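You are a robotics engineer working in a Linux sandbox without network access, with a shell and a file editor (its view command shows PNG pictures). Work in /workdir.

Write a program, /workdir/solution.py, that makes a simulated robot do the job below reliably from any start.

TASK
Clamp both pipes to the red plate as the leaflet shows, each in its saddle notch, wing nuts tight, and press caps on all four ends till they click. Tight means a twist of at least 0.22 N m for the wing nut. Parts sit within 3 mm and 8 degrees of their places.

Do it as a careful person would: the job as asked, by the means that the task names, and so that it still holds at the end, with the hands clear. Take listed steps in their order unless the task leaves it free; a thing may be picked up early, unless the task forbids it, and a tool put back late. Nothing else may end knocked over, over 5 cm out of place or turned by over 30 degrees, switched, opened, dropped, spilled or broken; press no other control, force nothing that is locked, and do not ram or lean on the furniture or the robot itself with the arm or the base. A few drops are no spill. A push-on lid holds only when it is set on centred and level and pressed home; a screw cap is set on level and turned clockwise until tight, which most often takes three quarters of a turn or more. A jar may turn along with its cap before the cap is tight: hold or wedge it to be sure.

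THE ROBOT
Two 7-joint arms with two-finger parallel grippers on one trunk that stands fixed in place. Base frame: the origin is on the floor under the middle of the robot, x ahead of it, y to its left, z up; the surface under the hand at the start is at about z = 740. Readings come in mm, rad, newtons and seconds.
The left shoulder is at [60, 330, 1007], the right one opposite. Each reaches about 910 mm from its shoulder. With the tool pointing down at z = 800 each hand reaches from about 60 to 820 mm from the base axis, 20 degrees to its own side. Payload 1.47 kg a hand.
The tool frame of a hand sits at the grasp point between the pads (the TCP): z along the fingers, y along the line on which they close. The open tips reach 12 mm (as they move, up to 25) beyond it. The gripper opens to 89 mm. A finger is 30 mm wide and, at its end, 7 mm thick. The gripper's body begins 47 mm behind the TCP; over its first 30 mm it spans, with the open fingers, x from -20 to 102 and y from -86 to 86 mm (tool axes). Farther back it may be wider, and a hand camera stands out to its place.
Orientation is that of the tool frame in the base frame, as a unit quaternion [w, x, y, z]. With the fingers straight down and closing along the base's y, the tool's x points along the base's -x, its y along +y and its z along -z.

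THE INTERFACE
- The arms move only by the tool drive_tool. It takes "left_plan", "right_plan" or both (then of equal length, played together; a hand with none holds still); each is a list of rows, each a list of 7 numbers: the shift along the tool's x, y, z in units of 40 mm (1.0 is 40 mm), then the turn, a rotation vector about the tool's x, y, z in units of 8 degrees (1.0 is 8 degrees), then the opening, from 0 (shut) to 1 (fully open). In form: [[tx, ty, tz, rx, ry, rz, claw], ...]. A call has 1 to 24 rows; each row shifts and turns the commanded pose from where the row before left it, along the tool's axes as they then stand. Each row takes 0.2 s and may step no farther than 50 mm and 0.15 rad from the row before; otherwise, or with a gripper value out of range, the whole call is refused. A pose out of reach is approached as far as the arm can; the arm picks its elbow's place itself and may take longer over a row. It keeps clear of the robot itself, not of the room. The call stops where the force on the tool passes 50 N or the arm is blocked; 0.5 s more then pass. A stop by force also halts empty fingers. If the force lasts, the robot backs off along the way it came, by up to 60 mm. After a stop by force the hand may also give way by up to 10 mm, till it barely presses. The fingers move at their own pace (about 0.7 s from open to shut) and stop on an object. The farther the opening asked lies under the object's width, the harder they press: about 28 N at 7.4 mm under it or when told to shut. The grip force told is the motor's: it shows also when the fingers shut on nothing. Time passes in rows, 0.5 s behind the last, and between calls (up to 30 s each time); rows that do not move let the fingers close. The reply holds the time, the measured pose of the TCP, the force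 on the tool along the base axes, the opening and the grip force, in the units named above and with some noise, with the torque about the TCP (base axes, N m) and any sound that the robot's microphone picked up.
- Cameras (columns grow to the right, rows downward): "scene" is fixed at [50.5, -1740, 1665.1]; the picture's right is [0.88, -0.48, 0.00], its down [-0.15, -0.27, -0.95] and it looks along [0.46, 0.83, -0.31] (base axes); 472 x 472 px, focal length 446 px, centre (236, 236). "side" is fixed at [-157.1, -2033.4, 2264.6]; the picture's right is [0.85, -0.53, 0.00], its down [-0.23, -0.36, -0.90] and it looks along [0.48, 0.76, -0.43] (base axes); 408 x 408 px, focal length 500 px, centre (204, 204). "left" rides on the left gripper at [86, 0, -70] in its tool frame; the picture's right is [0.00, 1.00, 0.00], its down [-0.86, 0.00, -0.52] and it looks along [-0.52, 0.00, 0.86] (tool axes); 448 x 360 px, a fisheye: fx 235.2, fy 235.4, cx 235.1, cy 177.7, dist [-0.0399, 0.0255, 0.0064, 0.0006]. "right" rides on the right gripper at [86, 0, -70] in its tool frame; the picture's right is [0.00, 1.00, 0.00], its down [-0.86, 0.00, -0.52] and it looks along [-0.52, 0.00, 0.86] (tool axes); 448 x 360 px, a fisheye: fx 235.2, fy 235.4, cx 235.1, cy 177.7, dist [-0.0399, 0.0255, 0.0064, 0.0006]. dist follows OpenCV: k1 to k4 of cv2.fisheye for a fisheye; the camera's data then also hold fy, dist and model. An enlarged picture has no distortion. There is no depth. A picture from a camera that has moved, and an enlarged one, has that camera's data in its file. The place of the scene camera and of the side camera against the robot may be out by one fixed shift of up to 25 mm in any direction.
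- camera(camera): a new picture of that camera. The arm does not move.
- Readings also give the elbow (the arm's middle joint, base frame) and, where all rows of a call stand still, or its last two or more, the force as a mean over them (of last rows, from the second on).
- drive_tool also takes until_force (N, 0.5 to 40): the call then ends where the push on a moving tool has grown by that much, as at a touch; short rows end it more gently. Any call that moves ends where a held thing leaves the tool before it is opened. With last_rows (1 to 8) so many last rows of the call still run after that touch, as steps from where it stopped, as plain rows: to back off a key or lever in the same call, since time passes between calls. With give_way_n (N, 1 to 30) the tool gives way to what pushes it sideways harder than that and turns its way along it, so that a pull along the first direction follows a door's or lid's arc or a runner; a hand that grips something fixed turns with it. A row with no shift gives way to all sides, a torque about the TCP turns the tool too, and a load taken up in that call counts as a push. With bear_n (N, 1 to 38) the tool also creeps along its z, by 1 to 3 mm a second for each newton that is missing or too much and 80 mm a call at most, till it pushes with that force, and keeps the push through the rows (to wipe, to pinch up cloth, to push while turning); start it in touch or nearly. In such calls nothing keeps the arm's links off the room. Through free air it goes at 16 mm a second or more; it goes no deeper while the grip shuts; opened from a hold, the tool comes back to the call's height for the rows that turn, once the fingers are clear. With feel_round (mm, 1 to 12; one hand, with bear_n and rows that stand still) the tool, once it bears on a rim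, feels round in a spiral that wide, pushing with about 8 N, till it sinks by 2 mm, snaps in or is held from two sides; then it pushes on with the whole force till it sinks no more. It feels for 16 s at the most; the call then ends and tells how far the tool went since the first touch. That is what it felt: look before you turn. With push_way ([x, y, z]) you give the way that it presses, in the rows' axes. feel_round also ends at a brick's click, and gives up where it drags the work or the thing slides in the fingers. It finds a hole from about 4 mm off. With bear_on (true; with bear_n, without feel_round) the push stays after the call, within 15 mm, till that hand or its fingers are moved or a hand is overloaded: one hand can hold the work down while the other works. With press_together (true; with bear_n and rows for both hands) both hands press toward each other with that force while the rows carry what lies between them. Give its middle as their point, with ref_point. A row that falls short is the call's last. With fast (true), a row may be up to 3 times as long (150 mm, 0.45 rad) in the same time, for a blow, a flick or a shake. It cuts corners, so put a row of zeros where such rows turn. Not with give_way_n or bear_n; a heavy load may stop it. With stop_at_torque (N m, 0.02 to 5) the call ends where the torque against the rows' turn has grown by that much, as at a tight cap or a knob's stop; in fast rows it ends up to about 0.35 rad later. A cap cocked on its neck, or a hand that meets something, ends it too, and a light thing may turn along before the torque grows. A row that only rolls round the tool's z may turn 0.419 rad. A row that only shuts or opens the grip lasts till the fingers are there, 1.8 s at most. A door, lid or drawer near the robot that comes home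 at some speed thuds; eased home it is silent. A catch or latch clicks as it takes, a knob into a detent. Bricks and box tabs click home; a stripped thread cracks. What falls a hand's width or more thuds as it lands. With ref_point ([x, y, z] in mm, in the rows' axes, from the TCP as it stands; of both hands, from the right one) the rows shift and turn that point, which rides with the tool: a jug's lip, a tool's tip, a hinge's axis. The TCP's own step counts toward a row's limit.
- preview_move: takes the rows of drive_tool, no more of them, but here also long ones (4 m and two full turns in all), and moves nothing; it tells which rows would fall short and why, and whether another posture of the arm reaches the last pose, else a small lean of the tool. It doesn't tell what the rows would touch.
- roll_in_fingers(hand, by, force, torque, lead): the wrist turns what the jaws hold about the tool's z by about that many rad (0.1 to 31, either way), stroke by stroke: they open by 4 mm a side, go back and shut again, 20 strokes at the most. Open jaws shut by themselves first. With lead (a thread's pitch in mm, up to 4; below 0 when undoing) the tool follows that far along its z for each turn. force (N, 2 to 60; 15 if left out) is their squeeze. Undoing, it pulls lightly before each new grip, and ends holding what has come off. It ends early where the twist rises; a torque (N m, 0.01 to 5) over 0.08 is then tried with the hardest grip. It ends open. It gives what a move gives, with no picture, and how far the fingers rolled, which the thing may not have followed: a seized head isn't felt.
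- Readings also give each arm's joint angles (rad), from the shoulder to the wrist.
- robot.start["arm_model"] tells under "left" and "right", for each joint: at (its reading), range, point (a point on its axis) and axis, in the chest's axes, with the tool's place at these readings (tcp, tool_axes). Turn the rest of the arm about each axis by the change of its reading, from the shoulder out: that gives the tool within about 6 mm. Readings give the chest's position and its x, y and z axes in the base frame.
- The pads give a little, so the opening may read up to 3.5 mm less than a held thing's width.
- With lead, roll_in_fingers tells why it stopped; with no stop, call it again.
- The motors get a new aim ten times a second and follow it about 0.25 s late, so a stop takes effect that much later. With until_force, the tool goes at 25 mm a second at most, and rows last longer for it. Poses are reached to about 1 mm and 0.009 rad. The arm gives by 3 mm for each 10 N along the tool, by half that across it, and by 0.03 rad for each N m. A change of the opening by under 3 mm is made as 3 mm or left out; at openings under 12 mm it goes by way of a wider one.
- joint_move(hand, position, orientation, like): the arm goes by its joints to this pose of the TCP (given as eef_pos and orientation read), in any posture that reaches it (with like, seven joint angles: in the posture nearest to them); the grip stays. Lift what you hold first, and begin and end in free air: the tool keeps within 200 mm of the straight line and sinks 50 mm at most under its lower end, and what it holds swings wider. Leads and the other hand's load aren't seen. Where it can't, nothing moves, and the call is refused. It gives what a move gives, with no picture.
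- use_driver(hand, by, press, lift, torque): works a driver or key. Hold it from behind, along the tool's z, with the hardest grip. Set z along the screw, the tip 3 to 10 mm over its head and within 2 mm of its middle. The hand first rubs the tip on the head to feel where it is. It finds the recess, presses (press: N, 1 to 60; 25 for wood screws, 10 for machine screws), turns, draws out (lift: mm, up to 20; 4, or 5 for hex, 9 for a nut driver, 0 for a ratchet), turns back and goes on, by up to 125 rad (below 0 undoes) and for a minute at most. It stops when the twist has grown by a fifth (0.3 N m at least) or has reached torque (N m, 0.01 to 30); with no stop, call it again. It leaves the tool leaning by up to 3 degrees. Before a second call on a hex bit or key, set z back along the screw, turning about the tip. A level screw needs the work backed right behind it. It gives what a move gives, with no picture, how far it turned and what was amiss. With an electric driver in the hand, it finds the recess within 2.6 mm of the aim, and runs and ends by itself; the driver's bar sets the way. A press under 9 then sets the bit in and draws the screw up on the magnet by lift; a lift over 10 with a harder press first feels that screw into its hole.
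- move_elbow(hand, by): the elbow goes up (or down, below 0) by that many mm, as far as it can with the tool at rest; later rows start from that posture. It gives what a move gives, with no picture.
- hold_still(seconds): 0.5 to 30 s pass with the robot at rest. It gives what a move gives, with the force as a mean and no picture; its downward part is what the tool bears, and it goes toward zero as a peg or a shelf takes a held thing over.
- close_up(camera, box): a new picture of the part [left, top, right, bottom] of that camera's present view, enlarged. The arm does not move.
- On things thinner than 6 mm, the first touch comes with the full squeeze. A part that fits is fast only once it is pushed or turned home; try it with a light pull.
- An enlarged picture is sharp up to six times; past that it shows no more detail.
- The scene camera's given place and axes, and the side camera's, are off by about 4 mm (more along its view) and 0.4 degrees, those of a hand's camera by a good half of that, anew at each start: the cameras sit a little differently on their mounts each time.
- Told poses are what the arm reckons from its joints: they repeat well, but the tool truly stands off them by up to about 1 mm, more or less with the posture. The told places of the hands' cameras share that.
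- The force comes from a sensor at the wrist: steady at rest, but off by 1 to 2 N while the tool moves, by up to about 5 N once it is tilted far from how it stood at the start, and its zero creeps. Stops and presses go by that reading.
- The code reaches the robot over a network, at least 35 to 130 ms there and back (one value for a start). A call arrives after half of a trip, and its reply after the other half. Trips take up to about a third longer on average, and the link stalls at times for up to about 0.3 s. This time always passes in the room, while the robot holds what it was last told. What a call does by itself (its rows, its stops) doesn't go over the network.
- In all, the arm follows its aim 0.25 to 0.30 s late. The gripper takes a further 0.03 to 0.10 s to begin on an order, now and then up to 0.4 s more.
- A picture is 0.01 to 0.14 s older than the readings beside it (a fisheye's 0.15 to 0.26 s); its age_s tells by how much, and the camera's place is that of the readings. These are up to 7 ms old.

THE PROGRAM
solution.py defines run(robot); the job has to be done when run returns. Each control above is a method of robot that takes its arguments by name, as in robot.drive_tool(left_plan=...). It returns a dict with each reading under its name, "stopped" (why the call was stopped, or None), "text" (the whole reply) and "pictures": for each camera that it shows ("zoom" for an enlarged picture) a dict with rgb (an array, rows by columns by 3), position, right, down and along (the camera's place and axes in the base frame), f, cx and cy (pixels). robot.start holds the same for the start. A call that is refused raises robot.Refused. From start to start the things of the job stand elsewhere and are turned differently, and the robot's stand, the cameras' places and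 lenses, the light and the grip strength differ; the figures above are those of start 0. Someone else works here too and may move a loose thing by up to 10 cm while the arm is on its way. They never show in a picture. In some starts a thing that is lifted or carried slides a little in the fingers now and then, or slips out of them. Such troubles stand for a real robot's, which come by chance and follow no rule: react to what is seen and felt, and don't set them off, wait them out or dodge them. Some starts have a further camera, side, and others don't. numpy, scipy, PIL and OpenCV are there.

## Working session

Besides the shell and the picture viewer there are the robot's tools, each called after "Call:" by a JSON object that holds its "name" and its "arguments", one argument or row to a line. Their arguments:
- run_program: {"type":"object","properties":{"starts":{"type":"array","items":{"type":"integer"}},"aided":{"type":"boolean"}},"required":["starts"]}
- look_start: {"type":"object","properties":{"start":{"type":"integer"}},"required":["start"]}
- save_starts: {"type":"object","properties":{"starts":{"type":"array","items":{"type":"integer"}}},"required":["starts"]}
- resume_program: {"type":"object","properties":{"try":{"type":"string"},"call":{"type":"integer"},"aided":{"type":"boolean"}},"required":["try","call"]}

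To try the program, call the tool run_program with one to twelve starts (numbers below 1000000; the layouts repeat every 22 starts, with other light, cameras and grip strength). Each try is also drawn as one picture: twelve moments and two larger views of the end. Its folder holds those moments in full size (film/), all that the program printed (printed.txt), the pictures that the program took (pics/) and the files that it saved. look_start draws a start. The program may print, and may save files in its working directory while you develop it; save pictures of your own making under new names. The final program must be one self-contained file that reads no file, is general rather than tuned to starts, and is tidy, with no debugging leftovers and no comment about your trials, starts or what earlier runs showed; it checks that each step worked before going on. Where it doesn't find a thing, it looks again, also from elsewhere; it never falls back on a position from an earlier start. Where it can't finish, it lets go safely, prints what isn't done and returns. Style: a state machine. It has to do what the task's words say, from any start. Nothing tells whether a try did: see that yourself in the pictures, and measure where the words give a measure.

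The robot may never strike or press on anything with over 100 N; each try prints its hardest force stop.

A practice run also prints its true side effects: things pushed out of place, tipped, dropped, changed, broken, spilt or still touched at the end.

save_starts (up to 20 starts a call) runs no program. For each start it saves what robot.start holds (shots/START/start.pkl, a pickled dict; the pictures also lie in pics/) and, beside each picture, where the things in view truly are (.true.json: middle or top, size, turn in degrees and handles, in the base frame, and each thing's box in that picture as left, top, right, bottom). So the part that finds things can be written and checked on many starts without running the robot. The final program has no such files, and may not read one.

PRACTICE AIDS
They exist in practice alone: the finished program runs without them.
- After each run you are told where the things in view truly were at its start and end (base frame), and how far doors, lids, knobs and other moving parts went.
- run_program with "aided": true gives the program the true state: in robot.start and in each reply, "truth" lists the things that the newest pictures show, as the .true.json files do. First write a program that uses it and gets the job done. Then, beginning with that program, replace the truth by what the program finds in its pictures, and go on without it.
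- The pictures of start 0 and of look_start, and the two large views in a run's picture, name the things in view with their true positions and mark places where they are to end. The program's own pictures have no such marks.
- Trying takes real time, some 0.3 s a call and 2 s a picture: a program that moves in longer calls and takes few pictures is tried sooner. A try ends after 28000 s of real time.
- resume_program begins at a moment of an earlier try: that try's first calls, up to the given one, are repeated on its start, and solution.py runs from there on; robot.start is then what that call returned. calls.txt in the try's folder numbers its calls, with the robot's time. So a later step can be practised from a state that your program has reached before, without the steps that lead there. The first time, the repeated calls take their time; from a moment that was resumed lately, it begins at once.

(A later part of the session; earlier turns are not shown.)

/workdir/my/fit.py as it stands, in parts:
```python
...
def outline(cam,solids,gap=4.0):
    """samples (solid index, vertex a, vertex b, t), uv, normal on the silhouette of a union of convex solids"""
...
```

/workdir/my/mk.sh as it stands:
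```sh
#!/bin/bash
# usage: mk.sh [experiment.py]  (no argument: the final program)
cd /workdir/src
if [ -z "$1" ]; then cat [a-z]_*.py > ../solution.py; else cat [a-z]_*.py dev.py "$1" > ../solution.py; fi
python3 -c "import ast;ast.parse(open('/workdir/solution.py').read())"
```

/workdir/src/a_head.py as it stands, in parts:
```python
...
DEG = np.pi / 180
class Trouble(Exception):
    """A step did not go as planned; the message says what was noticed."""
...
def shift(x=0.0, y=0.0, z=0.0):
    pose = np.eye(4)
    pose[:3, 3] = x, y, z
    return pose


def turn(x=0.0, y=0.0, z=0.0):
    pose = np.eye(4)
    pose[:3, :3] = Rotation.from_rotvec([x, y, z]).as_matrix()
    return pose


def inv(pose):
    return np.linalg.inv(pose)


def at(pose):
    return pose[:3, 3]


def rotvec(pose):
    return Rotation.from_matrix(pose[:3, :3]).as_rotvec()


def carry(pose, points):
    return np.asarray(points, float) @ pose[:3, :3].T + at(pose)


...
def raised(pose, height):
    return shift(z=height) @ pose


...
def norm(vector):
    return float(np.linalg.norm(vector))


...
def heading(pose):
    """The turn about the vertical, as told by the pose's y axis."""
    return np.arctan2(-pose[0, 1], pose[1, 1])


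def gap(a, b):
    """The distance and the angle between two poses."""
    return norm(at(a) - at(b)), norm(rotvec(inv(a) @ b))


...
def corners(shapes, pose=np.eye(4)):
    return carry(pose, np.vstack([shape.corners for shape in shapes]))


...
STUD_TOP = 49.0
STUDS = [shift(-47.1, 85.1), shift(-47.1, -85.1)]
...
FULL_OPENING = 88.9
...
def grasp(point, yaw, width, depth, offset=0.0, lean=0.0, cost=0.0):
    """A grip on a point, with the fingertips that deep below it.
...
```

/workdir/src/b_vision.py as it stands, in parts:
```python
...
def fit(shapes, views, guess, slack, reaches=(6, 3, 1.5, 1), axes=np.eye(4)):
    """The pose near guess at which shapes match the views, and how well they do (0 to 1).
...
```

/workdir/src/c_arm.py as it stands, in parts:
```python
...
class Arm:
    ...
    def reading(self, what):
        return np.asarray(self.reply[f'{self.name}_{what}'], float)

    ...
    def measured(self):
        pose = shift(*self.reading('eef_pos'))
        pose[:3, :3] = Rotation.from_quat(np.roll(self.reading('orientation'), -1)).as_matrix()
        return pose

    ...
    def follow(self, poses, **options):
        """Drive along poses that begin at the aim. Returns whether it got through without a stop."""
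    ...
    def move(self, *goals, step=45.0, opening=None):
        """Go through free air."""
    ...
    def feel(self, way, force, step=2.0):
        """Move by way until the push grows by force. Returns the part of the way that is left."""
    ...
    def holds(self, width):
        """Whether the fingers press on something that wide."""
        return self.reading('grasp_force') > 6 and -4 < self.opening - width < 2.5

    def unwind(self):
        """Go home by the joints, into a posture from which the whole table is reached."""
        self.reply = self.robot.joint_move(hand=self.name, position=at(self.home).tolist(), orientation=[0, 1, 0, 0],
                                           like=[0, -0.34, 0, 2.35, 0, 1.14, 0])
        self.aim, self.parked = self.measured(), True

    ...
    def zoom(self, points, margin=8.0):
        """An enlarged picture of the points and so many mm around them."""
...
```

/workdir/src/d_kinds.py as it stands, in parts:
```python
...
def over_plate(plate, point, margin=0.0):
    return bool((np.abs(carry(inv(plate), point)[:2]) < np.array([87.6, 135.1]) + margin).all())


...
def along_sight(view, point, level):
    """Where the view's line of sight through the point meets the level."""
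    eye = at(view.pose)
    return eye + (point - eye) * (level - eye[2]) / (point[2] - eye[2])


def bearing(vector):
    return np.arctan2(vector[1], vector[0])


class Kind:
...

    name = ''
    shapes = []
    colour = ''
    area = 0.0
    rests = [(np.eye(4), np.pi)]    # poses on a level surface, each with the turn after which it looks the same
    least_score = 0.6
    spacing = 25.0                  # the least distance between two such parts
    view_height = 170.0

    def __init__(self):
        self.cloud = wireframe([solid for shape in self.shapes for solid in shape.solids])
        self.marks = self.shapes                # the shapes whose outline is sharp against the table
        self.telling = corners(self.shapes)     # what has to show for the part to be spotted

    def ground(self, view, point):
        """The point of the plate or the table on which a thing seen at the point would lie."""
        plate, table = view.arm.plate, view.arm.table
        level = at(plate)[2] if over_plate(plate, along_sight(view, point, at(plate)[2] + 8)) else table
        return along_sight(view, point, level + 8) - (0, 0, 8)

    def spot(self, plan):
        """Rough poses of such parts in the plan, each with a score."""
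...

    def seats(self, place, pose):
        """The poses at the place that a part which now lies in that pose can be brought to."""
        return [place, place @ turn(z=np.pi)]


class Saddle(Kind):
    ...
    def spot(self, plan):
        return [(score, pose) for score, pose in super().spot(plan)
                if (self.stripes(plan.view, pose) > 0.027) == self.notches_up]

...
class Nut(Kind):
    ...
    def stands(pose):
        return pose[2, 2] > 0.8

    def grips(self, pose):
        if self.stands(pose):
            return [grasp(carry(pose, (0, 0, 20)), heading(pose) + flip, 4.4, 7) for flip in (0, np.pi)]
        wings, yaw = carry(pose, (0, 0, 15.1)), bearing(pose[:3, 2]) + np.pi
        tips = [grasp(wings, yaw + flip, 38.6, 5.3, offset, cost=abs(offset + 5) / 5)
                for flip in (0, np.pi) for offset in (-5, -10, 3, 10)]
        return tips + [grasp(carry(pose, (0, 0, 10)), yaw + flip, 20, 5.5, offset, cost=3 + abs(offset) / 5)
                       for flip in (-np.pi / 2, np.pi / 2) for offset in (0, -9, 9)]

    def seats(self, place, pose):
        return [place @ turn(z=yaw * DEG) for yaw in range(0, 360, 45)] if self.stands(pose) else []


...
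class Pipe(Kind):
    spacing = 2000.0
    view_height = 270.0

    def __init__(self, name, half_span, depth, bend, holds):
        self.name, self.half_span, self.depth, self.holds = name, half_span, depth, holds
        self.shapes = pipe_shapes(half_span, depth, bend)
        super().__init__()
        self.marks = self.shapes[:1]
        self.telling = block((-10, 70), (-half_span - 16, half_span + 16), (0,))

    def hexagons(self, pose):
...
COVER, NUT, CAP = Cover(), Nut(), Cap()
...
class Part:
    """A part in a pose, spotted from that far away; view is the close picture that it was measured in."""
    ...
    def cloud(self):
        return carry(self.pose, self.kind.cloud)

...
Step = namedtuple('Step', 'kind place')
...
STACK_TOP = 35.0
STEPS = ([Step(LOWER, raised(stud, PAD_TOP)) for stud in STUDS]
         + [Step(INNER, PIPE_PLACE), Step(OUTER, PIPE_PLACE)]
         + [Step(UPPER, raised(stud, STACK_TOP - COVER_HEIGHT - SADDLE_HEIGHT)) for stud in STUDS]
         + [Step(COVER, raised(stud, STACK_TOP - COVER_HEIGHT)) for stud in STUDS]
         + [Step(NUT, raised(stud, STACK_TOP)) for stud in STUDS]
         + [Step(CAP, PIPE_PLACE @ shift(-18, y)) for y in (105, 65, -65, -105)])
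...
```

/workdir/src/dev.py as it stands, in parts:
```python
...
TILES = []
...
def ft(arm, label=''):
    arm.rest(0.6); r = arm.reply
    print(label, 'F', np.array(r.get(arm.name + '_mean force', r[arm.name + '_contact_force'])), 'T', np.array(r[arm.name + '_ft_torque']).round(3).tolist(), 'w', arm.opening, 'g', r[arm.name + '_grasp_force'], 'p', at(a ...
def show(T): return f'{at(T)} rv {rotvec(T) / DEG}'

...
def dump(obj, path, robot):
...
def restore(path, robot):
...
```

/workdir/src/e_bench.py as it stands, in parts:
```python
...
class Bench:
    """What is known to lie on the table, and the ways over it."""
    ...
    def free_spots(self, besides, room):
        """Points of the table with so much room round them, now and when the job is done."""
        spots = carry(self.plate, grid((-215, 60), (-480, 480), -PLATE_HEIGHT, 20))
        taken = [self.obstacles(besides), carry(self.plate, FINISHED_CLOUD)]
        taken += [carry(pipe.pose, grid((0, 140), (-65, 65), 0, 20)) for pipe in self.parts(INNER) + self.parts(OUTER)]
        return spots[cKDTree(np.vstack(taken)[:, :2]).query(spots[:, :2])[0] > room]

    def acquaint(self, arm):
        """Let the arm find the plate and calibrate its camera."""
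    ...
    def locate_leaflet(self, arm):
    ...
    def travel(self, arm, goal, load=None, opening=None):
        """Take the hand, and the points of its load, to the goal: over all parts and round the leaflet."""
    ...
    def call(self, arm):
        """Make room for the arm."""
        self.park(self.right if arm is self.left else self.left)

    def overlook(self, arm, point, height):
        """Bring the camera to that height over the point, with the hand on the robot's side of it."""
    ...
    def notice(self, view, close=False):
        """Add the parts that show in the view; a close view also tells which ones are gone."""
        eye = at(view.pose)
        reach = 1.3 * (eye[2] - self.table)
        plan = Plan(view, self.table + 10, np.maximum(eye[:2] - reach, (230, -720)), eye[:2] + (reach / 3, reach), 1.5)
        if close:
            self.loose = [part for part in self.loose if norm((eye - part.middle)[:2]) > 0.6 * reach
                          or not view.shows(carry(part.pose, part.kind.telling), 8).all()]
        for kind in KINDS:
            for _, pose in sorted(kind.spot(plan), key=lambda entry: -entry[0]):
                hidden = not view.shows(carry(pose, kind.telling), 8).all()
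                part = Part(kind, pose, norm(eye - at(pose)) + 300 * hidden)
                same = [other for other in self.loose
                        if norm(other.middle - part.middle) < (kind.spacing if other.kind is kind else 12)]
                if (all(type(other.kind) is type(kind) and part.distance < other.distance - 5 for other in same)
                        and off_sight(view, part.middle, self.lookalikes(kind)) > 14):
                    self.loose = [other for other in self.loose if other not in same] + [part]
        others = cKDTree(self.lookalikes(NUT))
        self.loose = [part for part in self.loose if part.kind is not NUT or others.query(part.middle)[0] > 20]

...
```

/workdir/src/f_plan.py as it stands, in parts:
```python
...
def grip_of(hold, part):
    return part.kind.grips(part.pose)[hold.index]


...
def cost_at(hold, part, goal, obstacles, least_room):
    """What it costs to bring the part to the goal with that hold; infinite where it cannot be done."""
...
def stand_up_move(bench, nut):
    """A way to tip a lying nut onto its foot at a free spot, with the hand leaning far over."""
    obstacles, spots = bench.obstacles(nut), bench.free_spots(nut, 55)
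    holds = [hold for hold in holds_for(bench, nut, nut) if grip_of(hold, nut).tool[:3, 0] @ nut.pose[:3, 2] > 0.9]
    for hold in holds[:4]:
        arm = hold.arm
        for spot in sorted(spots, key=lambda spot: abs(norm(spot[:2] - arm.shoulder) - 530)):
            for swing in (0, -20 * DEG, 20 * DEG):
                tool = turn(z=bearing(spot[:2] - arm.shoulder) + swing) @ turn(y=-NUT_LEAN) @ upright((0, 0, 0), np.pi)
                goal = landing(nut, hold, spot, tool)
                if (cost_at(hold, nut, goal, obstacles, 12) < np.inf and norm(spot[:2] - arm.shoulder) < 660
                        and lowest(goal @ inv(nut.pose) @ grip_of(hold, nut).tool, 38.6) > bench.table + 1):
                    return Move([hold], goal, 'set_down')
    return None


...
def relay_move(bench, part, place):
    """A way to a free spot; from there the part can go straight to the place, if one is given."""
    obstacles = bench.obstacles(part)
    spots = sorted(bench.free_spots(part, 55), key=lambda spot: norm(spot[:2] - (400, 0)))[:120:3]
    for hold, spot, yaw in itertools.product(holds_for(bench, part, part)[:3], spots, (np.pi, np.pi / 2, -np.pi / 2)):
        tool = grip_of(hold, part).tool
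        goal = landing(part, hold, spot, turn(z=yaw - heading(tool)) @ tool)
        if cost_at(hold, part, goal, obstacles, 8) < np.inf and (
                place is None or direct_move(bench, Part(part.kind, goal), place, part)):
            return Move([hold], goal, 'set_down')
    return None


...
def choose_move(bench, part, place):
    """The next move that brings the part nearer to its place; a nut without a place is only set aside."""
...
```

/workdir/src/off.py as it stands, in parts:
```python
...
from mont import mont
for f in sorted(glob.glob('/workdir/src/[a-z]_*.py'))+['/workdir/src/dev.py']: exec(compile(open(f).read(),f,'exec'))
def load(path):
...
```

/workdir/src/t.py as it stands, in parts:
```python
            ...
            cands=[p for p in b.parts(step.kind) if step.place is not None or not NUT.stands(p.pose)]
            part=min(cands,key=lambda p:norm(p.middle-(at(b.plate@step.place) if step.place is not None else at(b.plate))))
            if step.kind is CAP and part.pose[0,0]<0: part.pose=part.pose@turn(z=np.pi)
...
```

View /workdir/my/a.png

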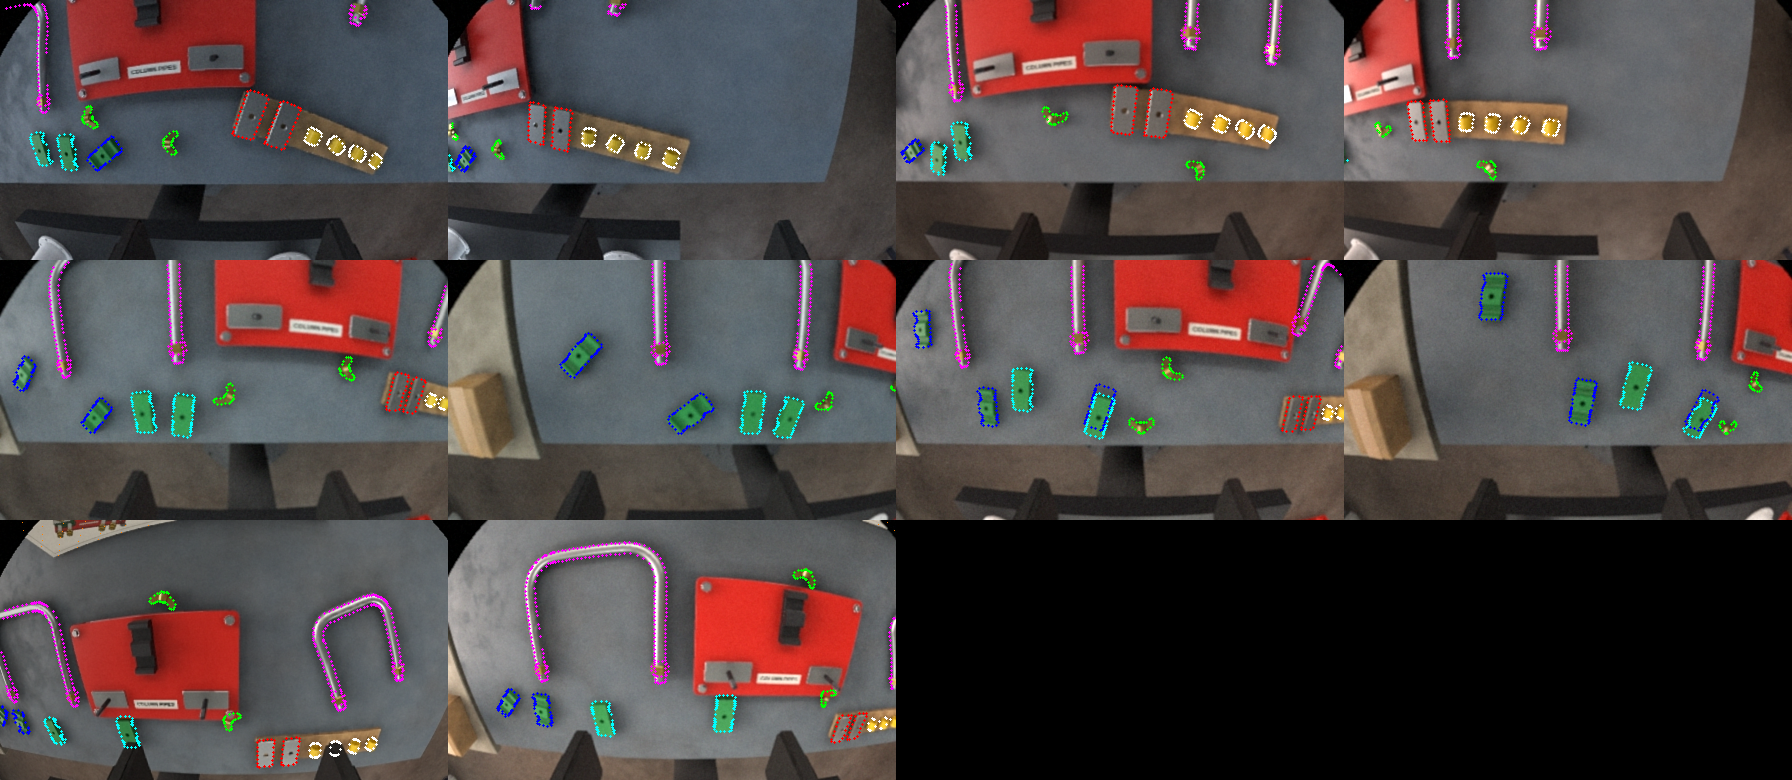

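```bash
cd /workdir/src; python3 - <<'EOF'
s=open('d_kinds.py').read()
s=s.replace("over_plate(plate, along_sight(view, point, at(plate)[2] + 8)) else table","over_plate(plate, along_sight(view, point, at(plate)[2]), -2) else table")
a=s.index("        wings, yaw = carry(pose, (0, 0, 15.1))");b=s.index("    def seats(self, place, pose):\n        return [place @ turn(z=yaw")
s=s[:a]+'''        yaw, outline = bearing(pose[:3, 2]) + np.pi, self.shapes[0].corners * (0, 1, 1)
        grips = [grasp(carry(pose, (0, 0, 10)), yaw + flip, 20, 5.5, offset, cost=3 + abs(offset) / 5)
                 for flip in (-np.pi / 2, np.pi / 2) for offset in (0, -9, 9)]
        for skew in np.array([0, 12, -12, 24, -24, 55, -55, 72, -72]) * DEG:
            across, along = np.array([0, np.cos(skew), np.sin(skew)]), np.array([0, -np.sin(skew), np.cos(skew)])
            a, b = outline[np.argsort(outline @ across)[[0, -1]]]
            stagger = abs((b - a) @ along) / 2
            grips += [grasp(carry(pose, (a + b) / 2), bearing(pose[:3, :3] @ along) + flip, (b - a) @ across, 5.3, offset,
                            cost=abs(offset + 5) / 5 + stagger)
                      for flip in (np.pi, 0) for offset in (-5, -10, 3, 7, 11) if abs(offset) + stagger < 13.5]
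        return grips

'''+s[b:]
s=s.replace("[Step(NUT, raised(stud, STACK_TOP)) for stud in STUDS]","[Step(NUT, raised(stud, STUD_TOP)) for stud in STUDS]")
open('d_kinds.py','w').write(s)
s=open('e_bench.py').read()
s=s.replace('''                same = [other for other in self.loose
                        if norm(other.middle - part.middle) < (kind.spacing if other.kind is kind else 12)]
''','''                same = [other for other in self.loose if norm(other.middle - part.middle)
                        < (kind.spacing if other.kind is kind else min(kind.spacing, other.kind.spacing, 25))]
''')
open('e_bench.py','w').write(s)
s=open('f_plan.py').read()
s=s.replace("@ nut.pose[:3, 2] > 0.9]","@ nut.pose[:3, 2] > 0.99]")
s=s.replace("bench.free_spots(nut, 55)","bench.free_spots(nut, 45)")
s=s.replace('''    spots = sorted(bench.free_spots(part, 55), key=lambda spot: norm(spot[:2] - (400, 0)))[:120:3]
''','''    spots = sorted(bench.free_spots(part, 50), key=lambda spot: norm(spot[:2] - (400, 0)))[:60:2]
    if place is not None and not any(over_plate(bench.plate, other.middle) for other in bench.loose):
        spots.insert(0, carry(bench.plate, (-45, 0, 0)))
''')
s=s.replace("        if cost_at(hold, part, goal, obstacles, 8) < np.inf and (","        if cost_at(hold, part, goal, obstacles, 2) < np.inf and (")
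open('f_plan.py','w').write(s)
EOF
cat > g_job.py <<'EOF'


# ---------------------------------------------------------------- the job

ON_A_LEVEL = (6, 6, 1, 1e-6, 1e-6, 0.15)
IN_THE_FINGERS = (4, 0.3, 4, 0.005, 0.1, 0.005)


class Job:
    """The state machine. Each state is a method that returns the name of the next one."""

    def __init__(self, robot):
        self.robot = robot
        self.bench = Bench(robot)
        self.steps = [Step(NUT, None)] * 2 + STEPS
        self.surveys = 0
        self.troubles = 0
        self.part = None    # the part that is being worked on
        self.move = None    # what is being done with it
        self.held = None    # its pose in the tool's frame, while it is in the fingers
        self.width = 0.0

    @property
    def arm(self):
        return self.move.holds[0].arm

    def run(self):
        state = 'set_up'
        while state != 'end':
            state = self.advance(state)

    def advance(self, state):
        try:
            return getattr(self, state)()
        except (Trouble, self.robot.Refused) as trouble:
            print(f'{state}: {trouble}')
            self.troubles += 1
            return 'recover' if self.troubles < 6 else 'end'

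    # ---- finding and taking a part

    def set_up(self):
        bench = self.bench
        for arm in bench.arms:
            arm.unwind()
        bench.acquaint(bench.left)
        bench.left.move(bench.left.home)
        bench.left.unwind()
        bench.acquaint(bench.right)
        bench.locate_leaflet(bench.right)
        return 'survey'

    def survey(self):
        self.bench.survey(self.surveys)
        self.surveys += 1
        return 'choose'

    def choose(self):
        if not self.steps:
            return 'end'
        bench, (kind, place) = self.bench, self.steps[0]
        target = at(bench.plate if place is None else bench.plate @ place)
        parts = sorted(bench.parts(kind), key=lambda part: (not part.view, norm(part.middle - target)))
        if place is None:
            parts = [nut for nut in parts if not NUT.stands(nut.pose)]
        if not parts:
            raise Trouble(f'no {kind.name} was found')
        for self.part in parts:
            self.move = choose_move(bench, self.part, place)
            if self.move:
                return 'take' if self.part.view and self.part.view.arm is self.arm else 'inspect'
            if not self.part.view:
                return 'inspect'
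        raise Trouble(f'no grip on the {kind.name} was found')

    def inspect(self):
        """Look at the part from close above, with the arm that is to take it."""
        bench, kind, middle = self.bench, self.part.kind, self.part.middle
        arm = self.arm if self.move else bench.left if middle[1] > 0 else bench.right
        bench.notice(bench.overlook(arm, middle + (kind.view_ahead, 0, 0), kind.view_height), close=True)
        part = min(bench.loose, key=lambda part: norm(part.middle - middle), default=None)
        if part is None or part.kind is not kind or norm(part.middle - middle) > 25:
            raise Trouble(f'the {kind.name} is not where it was')
        view = arm.zoom(corners(kind.marks, part.pose))
        part.pose, support = fit(kind.marks, [view], part.pose, ON_A_LEVEL)
        if kind is CAP and part.pose[0, 0] < 0:
            part.pose = part.pose @ turn(z=np.pi)
        if support < 0.3:
            raise Trouble(f'the {kind.name} does not look like one from close by')
        part.view = view
        return 'choose'

    def take(self):
        bench, part, kind = self.bench, self.part, self.part.kind
        bench.call(self.arm)
        for hold in self.move.holds:
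            arm, grip = hold.arm, grip_of(hold, part)
            bench.travel(arm, raised(grip.tool, 36), opening=grip.width + hold.slack)
            if arm is self.arm:
                self.look_again(arm)
            tool = arm.plate @ inv(self.arm.plate) @ grip_of(hold, part).tool
            arm.move(raised(tool, 24))
            if arm.feel((0, 0, -24), 7, 4) > 2:
                raise Trouble(f'the fingers met something beside the {kind.name}')
            arm.grip(max(0.0, grip.width - 12))
            if not arm.holds(grip.width):
                raise Trouble(f'the fingers closed to {arm.opening:.0f} mm and do not hold the {kind.name}')
        self.arm.partner = self.move.holds[1].arm if len(self.move.holds) > 1 else None
        self.held, self.width = inv(self.arm.aim) @ part.pose, self.arm.opening
        bench.loose.remove(part)
        return self.move.state

    def look_again(self, arm):
        """With the fingers just over the part: it must still be there, and two views now fix its pose."""
        part, kind = self.part, self.part.kind
        view = arm.zoom(corners(kind.marks, part.pose))
        pose, support = fit(kind.marks, [view], part.pose, ON_A_LEVEL, (4, 2, 1))
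        if support < 0.3 or gap(pose, part.pose)[0] > 4:
            raise Trouble(f'the {kind.name} has been moved')
        part.pose, _ = fit(kind.marks, [part.view, view], part.pose, (3, 3, 2, 1e-6, 1e-6, 0.1), (3, 1.5, 1))

    # ---- with a part in the fingers

    def bring(self, pose):
        """Carry the part to a pose in free air and see how it sits in the fingers there."""
        arm, kind = self.arm, self.part.kind
        arm.move(raised(arm.aim, 20), step=10)
        self.bench.travel(arm, pose @ inv(self.held), carry(self.held, kind.cloud[::10]))
        self.examine()

    def examine(self):
        arm, kind = self.arm, self.part.kind
        if not all(each.holds(self.width) for each in filter(None, (arm, arm.partner))):
            raise Trouble(f'the {kind.name} has slipped out of the fingers')
        view = arm.zoom(corners(kind.marks, arm.aim @ self.held))
        pose, support = fit(kind.marks, [view], view.tool @ self.held, IN_THE_FINGERS, (4, 2, 1, 1), view.tool)
        dev_note('held', kind.name, inv(view.tool) @ pose, self.held, support)
        if support > 0.35:
            self.held = inv(view.tool) @ pose

    def put(self, pose, step=10.0):
        self.arm.move(pose @ inv(self.held), step=step)

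    def let_go(self):
        """Open the fingers, draw them up, and return the pose in which the part was left."""
        arms, pose = list(filter(None, (self.arm, self.arm.partner))), self.arm.aim @ self.held
        self.held = self.arm.partner = None
        for arm in arms:
            arm.grip(self.width + 9)
        for arm in arms:
            arm.move(raised(arm.aim, 45), step=15)
        return pose

    def set_down(self):
        bench, part, goal = self.bench, self.part, self.move.goal
        self.bring(raised(goal, 25))
        goal = self.arm.aim @ self.held
        drop = corners(part.kind.shapes, goal)[:, 2].min() - corners(part.kind.shapes, self.move.goal)[:, 2].min()
        self.put(raised(goal, 4 - drop))
        dev_note('left', self.arm.feel((0, 0, -6), 2.5, 1))
        pose = self.let_go()
        if part.kind is NUT and NUT.stands(pose):
            pose = shift(*at(pose)[:2], bench.table) @ turn(z=heading(pose))
        bench.loose.append(Part(part.kind, pose))
        if self.steps[0].place is None:
            self.steps.pop(0)
        return 'choose'

    def slide(self):
        self.put(raised(self.move.goal, 1.5), 6)
        self.put(self.move.goal)
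        self.bench.loose.append(Part(self.part.kind, self.let_go()))
        return 'choose'

    def slip_on(self):
        """Lower a saddle or a cover over its stud."""
        arm, goal = self.arm, self.move.goal
        height = STUD_TOP - at(self.steps[0].place)[2]
        self.bring(raised(goal, height + 10))
        self.put(raised(goal, height + 2))
        left = arm.feel((0, 0, -9), 4, 1)
        dev_note('enter', left, arm.reading('contact_force'))
        if left > 2:
            arm.follow([arm.aim] * 3, bear_n=10, feel_round=3)
            dev_note(arm.reply['text'][:400])
            arm.aim = arm.measured()
        depth = at(arm.aim @ self.held)[2] - at(goal)[2]
        left = arm.feel((0, 0, -depth - 3), 9, 4)
        dev_note('seat', left - 3, arm.reading('contact_force'))
        if left > 6:
            raise Trouble(f'the {self.part.kind.name} sticks {left - 3:.0f} mm above its seat')
        self.let_go()
        return 'check'

    def lay_pipe(self):
        arm, goal = self.arm, self.move.goal
        self.bring(raised(goal, 50))
        self.put(raised(goal, 14))
        left = arm.feel((0, 0, -18), 7, 2)
        dev_note('seat', left - 4, arm.reading('contact_force'), arm.reading('ft_torque'))
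        self.let_go()
        return 'check'

    def check(self):
        bench, arm, kind, goal = self.bench, self.arm, self.part.kind, self.move.goal
        middle = corners(kind.marks, goal).mean(axis=0)
        bench.overlook(arm, middle + (kind.view_ahead, 0, 0), kind.view_height + 40)
        pose, support = fit(kind.marks, [arm.zoom(corners(kind.marks, goal))], goal, ON_A_LEVEL)
        distance, angle = gap(pose, goal)
        dev_note('check', kind.name, pose, goal, support)
        if support < 0.3 or distance > 2.5 or angle > 5 * DEG:
            raise Trouble(f'the {kind.name} is not in its place')
        bench.mounted.append(Part(kind, goal))
        self.steps.pop(0)
        self.troubles = 0
        return 'choose'

    def recover(self):
        if self.held is not None:
            return 'end'
        for arm in self.bench.arms:
            if not arm.parked:
                arm.grip(min(FULL_OPENING, arm.opening + 9))
        return 'survey'


def run(robot):
    Job(robot).run()
EOF
python3 - <<'EOF'
s=open('/workdir/src/d_kinds.py').read()
s=s.replace("    view_height = 170.0\n","    view_height, view_ahead = 170.0, 25.0       # where the camera goes for a close look\n")
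s=s.replace("    view_height = 270.0\n","    view_height, view_ahead = 270.0, 70.0\n")
open('/workdir/src/d_kinds.py','w').write(s)
s=open('/workdir/src/dev.py').read()
s+='''
def dev_note(*items):
    out = []; mats = [i for i in items if isinstance(i, np.ndarray) and i.shape == (4, 4)]
    for i in items:
        if isinstance(i, np.ndarray) and i.shape == (4, 4):
            if i is mats[0]: out.append(f'd {at(i) - at(mats[1])} r {rotvec(i @ inv(mats[1])) / DEG}' if len(mats) > 1 else show(i))
        elif isinstance(i, float): out.append(f'{i:.2f}')
        else: out.append(str(i))
    print('   ', ' '.join(out))
def drive(robot, job=None, state='set_up', stop=lambda job, state: False):
    job = job or Job(robot); k = 0
    while state != 'end' and not stop(job, state):
        if state in ('choose',) or state not in ('set_up', 'survey', 'inspect', 'take', 'recover'):
            dump((job, state), f'job{robot.n + BASE[0]:04d}.pkl', robot)
        if state not in ('choose', 'inspect', 'check'):
            extra = ''
            if state == 'take': extra = f"{job.part.kind.name} {at(job.part.pose).round()} {[(h.arm.name[0], h.index, h.slack, round(float(h.cost), 1)) for h in job.move.holds]} > {job.move.state} {at(job.move.goal).round()}"
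            print(f'[{robot.n + BASE[0]} t{len(TILES)}] {state} {extra}')
        state = job.advance(state)
    dump((job, state), f'job{robot.n + BASE[0]:04d}.pkl', robot)
    print('STOP', robot.n + BASE[0], state, 'steps left', len(job.steps))
    return job
BASE = [0]
def resumed(robot, run, call):
    BASE[0] = call
    return restore(f'/workdir/runs/{run}/job{call:04d}.pkl', robot)
'''
open('/workdir/src/dev.py','w').write(s)
EOF
cat > x5.py <<'EOF'
@guarded
def run(robot):
    drive(robot, stop=lambda job, state: state == 'choose' and job.steps[0].kind is NUT and job.steps[0].place is not None)
EOF
bash ../my/mk.sh x5.py
sed -i 's/min(cands,key/min(cands or b.parts(step.kind),key/' t.py
(python3 t.py 2 4 6 > /tmp/a.txt 2>&1 &  python3 t.py 7 17 19 > /tmp/b.txt 2>&1; wait; cat /tmp/a.txt /tmp/b.txt)
```

```text
2 [1, 1, 2, 2, 2, 4, 2] 13s win:L6c0>se[379, -88] win:L3c3>se[343, -141](4s) low:L3c0 low:L0c0 inn:R3c1 out:L0c0R9c2 upp:L0c0 upp:R3c0 cov:NONE cov:R4c1 win:L1c0 win:L6c0>se[379, -88] win:R1c0 cap:R1c5 cap:R1c7 cap:R1c1 cap:R1c2
4 [1, 1, 2, 2, 2, 4, 2] 17s win:R3c3>se[442, 7](4s) win:L6c0>se[438, -78] low:L3c0 low:L3c0>se[442, 58] low:R0c0 inn:R4c2 out:L3c1R10c5 upp:L0c0 upp:R3c2 cov:R4c1 cov:R4c1 win:L6c0>se[556, 157] win:L1c0 win:R1c0 cap:R1c1 cap:R1c2 cap:R1c2 cap:R1c1
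6 [1, 1, 2, 2, 2, 4, 2] 11s win:L0c3>se[451, 68](13s) win:L6c0>se[390, -77] low:L0c0 low:L3c0>se[431, -139] low:R3c0 inn:R3c0 out:L3c1R9c2 upp:R3c0 upp:R3c1 cov:R0c1 cov:R0c1 win:R1c0 win:R6c0>se[585, -392] win:R1c0 cap:R1c2 cap:R1c2 cap:R1c2 cap:R1c1
7 [1, 1, 2, 2, 2, 4, 2] 12s win:L6c0>se[390, -77] win:R6c1>se[547, -529] low:L3c0 low:L3c0 inn:R3c1 out:L0c0R9c4 upp:L0c0(3s) upp:R3c2 cov:NONE cov:R4c5 win:L1c0 win:R1c0 cap:R1c1 cap:R1c1 cap:R1c4 cap:R1c1
17 [1, 1, 2, 2, 2, 4, 2] 18s win:R41c9>se[400, 25] win:R49c11>se[398, -63] low:L3c0 low:L3c0>se[452, 67] low:R3c0 inn:R0c0 out:L3c1R9c3 upp:R15c10 upp:R3c2 cov:R4c0 cov:R0c1 win:R6c1>se[410, 64] win:R1c0 win:L6c0>se[585, 361] win:L1c0>se[563, -99] win:NONE cap:R1c2 cap:R1c3 cap:R1c4 cap:R1c1
Traceback (most recent call last):
  File "/workdir/src/t.py", line 11, in <module>
    part=min(cands or b.parts(step.kind),key=lambda p:norm(p.middle-(at(b.plate@step.place) if step.place is not None else at(b.plate))))
ValueError: min() iterable argument is empty
```

Call:
{"name": "run_program", "arguments": {
  "starts": [0,1,3]
}}

```text
start 0: the program ran to its end; ended at 303 s after 163 calls; force stops 0; side effects: cp half1 is still touched; picture: runs/015_start0/film.png
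truly, at the start (base frame, mm): 
truly, at the end (base frame, mm): 
[0 t0] set_up 
[45 t14] survey 
[69 t15] take wing nut [498.  73. 749.] [('r', 1, 14, 7.4)] > set_down [392. -37. 749.]
take: the fingers closed to 16 mm and do not hold the wing nut
[75 t18] recover 
[76 t18] survey 
[98 t19] take wing nut [503.  69. 749.] [('l', 5, 14, 5.8)] > set_down [392. -20. 749.]
take: the wing nut has been moved
[100 t20] recover 
[101 t20] survey 
[125 t21] take wing nut [496. -11. 749.] [('l', 3, 14, 4.0)] > set_down [392. -20. 749.]
[130 t24] set_down 
    held wing nut d [-0.15 -0.09  0.49] r [-0.16  0.13 -0.02] 0.99
    left 0.92
[140 t26] take wing nut [425.  43. 750.] [('l', 6, 14, 0.0)] > set_down [448.  13. 745.]
[145 t29] set_down 
    held wing nut d [-0.87  0.02  2.49] r [ 0.1   2.12 -0.14] 1.00
    left -0.41
[155 t31] take lower saddle [450. 391. 741.] [('l', 3, 14, 0.0)] > slip_on [560.  86. 770.]
[160 t34] slip_on 
slip_on: the left arm fell short by 20 mm and 0 degrees
[163 t34] recover 
STOP 163 end steps left 14

start 1: the program ran to its end; ended at 163 s after 90 calls; force stops 0; side effects: cp nut0 is still touched; picture: runs/015_start1/film.png
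truly, at the start (base frame, mm): 
truly, at the end (base frame, mm): 
[0 t0] set_up 
[41 t14] survey 
[63 t15] take wing nut [450. -28. 749.] [('l', 6, 14, 1.5)] > set_down [398. -57. 745.]
[69 t18] set_down 
    held wing nut d [-0.77 -0.12  0.98] r [-0.17  2.68  0.2 ] 1.00
    left 0.00
[80 t20] take wing nut [ 334. -122.  750.] [('l', 6, 14, 0.0)] > set_down [ 339. -115.  745.]
[85 t23] set_down 
    held wing nut d [-1.15  0.01  1.4 ] r [ 0.21  3.   -0.26] 1.00
set_down: the left arm fell short by 20 mm and 0 degrees
[90 t24] recover 
STOP 90 end steps left 15

start 3: the program ran to its end; ended at 170 s after 94 calls; force stops 0; side effects: cp nut1 is still touched; picture: runs/015_start3/film.png
truly, at the start (base frame, mm): 
truly, at the end (base frame, mm): 
[0 t0] set_up 
[40 t14] survey 
[63 t15] take wing nut [366. -91. 750.] [('l', 6, 14, 0.0)] > set_down [ 358. -105.  745.]
[69 t18] set_down 
    held wing nut d [-1.44 -0.09  0.85] r [-0.14  2.21  0.17] 1.00
    left 0.00
[81 t20] take wing nut [323.  33. 749.] [('l', 6, 14, 1.6)] > set_down [553. 460. 745.]
[87 t23] set_down 
    held wing nut d [-0.74 -0.05  0.93] r [-0.07  2.32  0.06] 1.00
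set_down: the left arm fell short by 17 mm and 1 degrees
[94 t24] recover 
STOP 94 end steps left 15
```

```bash
cd /workdir; ls; wc -l src/*.py; cat my/mk.sh; cat src/a_head.py
```

```text
my
pics
runs
shots
solution.py
src
start0
  266 src/a_head.py
  239 src/b_vision.py
  166 src/c_arm.py
  257 src/d_kinds.py
  124 src/dev.py
  196 src/e_bench.py
  120 src/f_plan.py
  228 src/g_job.py
   12 src/off.py
   22 src/t.py
   14 src/t2.py
   17 src/x1.py
   55 src/x2.py
   38 src/x3.py
   25 src/x4.py
    3 src/x5.py
 1782 total
#!/bin/bash
# usage: mk.sh [experiment.py]  (no argument: the final program)
cd /workdir/src
if [ -z "$1" ]; then cat [a-z]_*.py > ../solution.py; else cat [a-z]_*.py dev.py "$1" > ../solution.py; fi
python3 -c "import ast;ast.parse(open('/workdir/solution.py').read())"
"""Clamp two U-pipes to the red plate and cap their ends.

Lengths are in mm, angles in rad, and poses are 4 x 4 matrices in the base frame.
Parts are spotted by colour in the pictures of the hand cameras and measured by
fitting their outlines. A state machine takes the leaflet's steps in order and
checks each one before it goes on.
"""
import itertools
from collections import namedtuple

import cv2
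import numpy as np
from scipy import ndimage
from scipy.optimize import least_squares
from scipy.spatial import ConvexHull, cKDTree
from scipy.spatial.transform import Rotation

DEG = np.pi / 180


class Trouble(Exception):
    """A step did not go as planned; the message says what was noticed."""


# ---------------------------------------------------------------- poses

def shift(x=0.0, y=0.0, z=0.0):
    pose = np.eye(4)
    pose[:3, 3] = x, y, z
    return pose


def turn(x=0.0, y=0.0, z=0.0):
    pose = np.eye(4)
    pose[:3, :3] = Rotation.from_rotvec([x, y, z]).as_matrix()
    return pose


def inv(pose):
    return np.linalg.inv(pose)


def at(pose):
    return pose[:3, 3]


def rotvec(pose):
    return Rotation.from_matrix(pose[:3, :3]).as_rotvec()


def carry(pose, points):
    return np.asarray(points, float) @ pose[:3, :3].T + at(pose)


def nudge(pose, by):
    """The pose shifted by by[:3] and turned about its own origin by by[3:], in the outer axes."""
    return shift(*(at(pose) + by[:3])) @ turn(*by[3:]) @ shift(*-at(pose)) @ pose


def raised(pose, height):
    return shift(z=height) @ pose


def at_height(pose, z):
    return raised(pose, z - at(pose)[2])


def norm(vector):
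    return float(np.linalg.norm(vector))


def wrap(angle):
    return (angle + np.pi) % (2 * np.pi) - np.pi


def heading(pose):
    """The turn about the vertical, as told by the pose's y axis."""
    return np.arctan2(-pose[0, 1], pose[1, 1])


def gap(a, b):
    """The distance and the angle between two poses."""
    return norm(at(a) - at(b)), norm(rotvec(inv(a) @ b))


DOWN = turn(y=np.pi)


def upright(position, yaw):
    """A tool pose with the fingers straight down; at yaw 0 the camera is on the robot's side."""
    return shift(*position) @ turn(z=yaw) @ DOWN


# ---------------------------------------------------------------- shapes

class Shape:
    """A union of convex solids that stands out from its surroundings by one colour."""

    def __init__(self, colour, solids):
        self.colour = colour
        self.solids = solids
        self.corners = np.vstack(solids)

    def moved(self, pose):
        return Shape(self.colour, [carry(pose, solid) for solid in self.solids])


def corners(shapes, pose=np.eye(4)):
    return carry(pose, np.vstack([shape.corners for shape in shapes]))


def wireframe(solids):
    """Points a few mm apart on the edges and faces of convex solids."""
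    lines = []
    for solid in solids:
        edges = {tuple(sorted(pair)) for face in ConvexHull(solid).simplices for pair in itertools.combinations(face, 2)}
        lines += [np.linspace(solid[a], solid[b], int(norm(solid[a] - solid[b]) / 4) + 2) for a, b in edges]
    points = np.vstack(lines)
    return points[np.unique(np.round(points / 1.5), axis=0, return_index=True)[1]]


def block(xs, ys, zs):
    return np.array(list(itertools.product(xs, ys, zs)), float)


def slab(half_x, half_y, low, high):
    return block((-half_x, half_x), (-half_y, half_y), (low, high))


def grid(xs, ys, z, pitch):
    """Points that cover a level rectangle."""
    return block(*(np.linspace(*span, int(np.ptp(span) / pitch) + 2) for span in (xs, ys)), (z,))


def ring(radius, z=0.0, sides=24):
    angles = np.arange(sides) * 2 * np.pi / sides
    return np.c_[radius * np.sin(angles), radius * np.cos(angles), np.full(sides, z)]


def rod(radius, low, high, sides=24):
    return np.r_[ring(radius, low, sides), ring(radius, high, sides)]


ALONG_X = turn(y=np.pi / 2)

# The plate's frame lies in the middle of its top, with x away from the robot.
PLATE_HEIGHT = 26.0
PAD_TOP = 2.85
STUD_TOP = 49.0
STUDS = [shift(-47.1, 85.1), shift(-47.1, -85.1)]
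PLATE = [Shape('red', [slab(87.6, 135.1, -6, 0)]),
         Shape('not red', [carry(stud, slab(16.7, 35.5, 0, PAD_TOP)) for stud in STUDS]
               + [slab(8.4, 38.4, 0, 0.1) + (-57.2, 0, 0)])]
PLATE_CLOUD = np.r_[grid((-87.6, 87.6), (-135.1, 135.1), 0, 6), wireframe(
    [solid for shape in PLATE for solid in shape.solids]
    + [carry(stud, rod(4, 0, STUD_TOP, 8)) for stud in STUDS]
    + [block(xs, (-15, 15), (0, 19)) for xs in ((4, 14), (32, 54), (72, 84))]
    + [rod(9, -PLATE_HEIGHT, 7, 8) + corner for corner in block((-73, 73), (-121, 121), (0,))])]

# A saddle's, a cover's and a nut's frame lies in the middle of its underside, with y along it.
SADDLE_HEIGHT = 13.6
NOTCH_HEIGHT = 14.0
COVER_HEIGHT = 4.5


def saddle_shape():
    arc = np.linspace(0.05, np.pi - 0.05, 7)
    top = [(-33.85, SADDLE_HEIGHT)]
    for middle in (-20.1, 20.1):
        top += zip(middle - 8.26 * np.cos(arc), NOTCH_HEIGHT - 8.26 * np.sin(arc))
    top.append((33.85, SADDLE_HEIGHT))
    return Shape('green', [np.array([(x, y, z) for x in (-15.1, 15.1) for y, z in (a, b, (a[0], 0), (b[0], 0))])
                           for a, b in zip(top, top[1:])])


def nut_shape():
    wing = [(6.8, 11.2), (7.45, 2.8), (10.9, 3.4), (17.8, 9.95), (19.3, 15.1), (17.9, 19.5), (14.2, 20), (10.7, 17.2)]
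    wings = [np.array([(x, side * y, z) for x in (-2.2, 2.2) for y, z in wing]) for side in (1, -1)]
    return Shape('yellow', [np.r_[ring(8.4), ring(7.3, 11.2)]] + wings)


def pipe_path(half_span, depth, bend):
    """Points (x, y, heading) on a pipe's centre line; its frame lies between the two hexagons."""
    half = [(-20.5, -half_span, 0.0)]
    half += [(depth - bend + bend * np.sin(a), bend - half_span - bend * np.cos(a), a)
             for a in np.linspace(0, np.pi / 2, 7)]
    return half + [(x, -y, np.pi - a) for x, y, a in half[::-1]]


def pipe_shapes(half_span, depth, bend):
    hexagon = carry(ALONG_X, rod(12.7, -7.5, 7.5, 6))
    rings = [carry(shift(x, y) @ turn(z=a) @ ALONG_X, ring(8, 0, 16)) for x, y, a in pipe_path(half_span, depth, bend)]
    return [Shape('yellow', [hexagon + (0, half_span, 0), hexagon - (0, half_span, 0)]),
            Shape('steel', [np.r_[a, b] for a, b in zip(rings, rings[1:])])]


# ---------------------------------------------------------------- the gripper

FULL_OPENING = 88.9
CAMERA_TILT = np.arcsin(0.5172)
MOUNT = shift(85.8, 0, -69.9) @ turn(y=-CAMERA_TILT) @ turn(z=np.pi / 2)


def tip_reach(opening):
    """How far the fingertips reach beyond the TCP."""
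    return np.sqrt(55 ** 2 - (opening / 2 - 9) ** 2) - 30


def both_sides(boxes):
    boxes = np.array(boxes, float)
    return np.r_[boxes, np.sort(boxes * (1, -1, 1), axis=1)]


def finger_boxes(opening):
    """The two fingers as they look: boxes (low corner, high corner) in the tool frame."""
    tip, face = tip_reach(opening) - 1.9, opening / 2
    return both_sides([[(-13.9, face, tip - 36), (13.9, face + 1, tip)],
                       [(-16.4, face + 1, tip - 38), (16.4, face + 7, tip - 1)],
                       [(-8.1, face + 1, tip - 38), (8.1, face + 14.1, tip - 9.75)]])


def finger_shape(opening):
    return Shape('dark', [block(*box.T) for box in finger_boxes(opening)])


def sight_boxes(opening):
    """What of the gripper stands in the camera's view: fingers, links and palm."""
    tip, face = tip_reach(opening), opening / 2
    links = both_sides([[(-17, face, tip - 56), (17, face + 24, tip - 38)],
                        [(-12, face + 5, -90), (12, face + 42, tip - 54)]])
    return np.r_[finger_boxes(opening), links, [[(-26, -56, -80), (32, 56, -46)]]]


def hand_boxes(opening):
    """All of the hand that may touch things: also the fingertips, body, camera, plug and wrist."""
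    tip, face = tip_reach(opening), opening / 2
    return np.r_[sight_boxes(opening), both_sides([[(-15, face, tip - 10), (15, face + 7, tip)]]),
                 [[(-38, -50, -190), (38, 50, -80)], [(30, -22, -135), (112, 22, -47)],
                  [(-60, -17, -122), (-30, 17, -79)], [(-55, -55, -300), (55, 55, -185)]]]


def clearance(tool, opening, obstacles):
    """The least distance between the hand and the obstacle points; below 0 where they overlap."""
    points, least = carry(inv(tool), obstacles), 20.0
    points = points[(np.abs(points - (25, 0, -135)) < (110, 110, 185)).all(axis=1)]
    for low, high in hand_boxes(opening):
        outside = np.maximum(low - points, points - high)
        outside = outside[outside.max(axis=1) < least]
        if len(outside):
            depth = outside.max(axis=1)
            least = min(least, np.where(depth > 0, np.linalg.norm(np.maximum(outside, 0), axis=1), depth).min())
    return least


Grip = namedtuple('Grip', 'tool width cost')


def grasp(point, yaw, width, depth, offset=0.0, lean=0.0, cost=0.0):
    """A grip on a point, with the fingertips that deep below it.

    The point lies offset toward the camera from the pads' middle, and a lean lifts the camera.
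    """
    x = offset - 13 * np.sin(lean)
    z = tip_reach(width) - (depth - (x + 15 * np.sign(lean)) * np.sin(lean)) / np.cos(lean)
    tool = upright(point, yaw) @ turn(y=lean) @ shift(-x, 0, -z)
    return Grip(tool, width, cost + abs(lean) / (8 * DEG))
```

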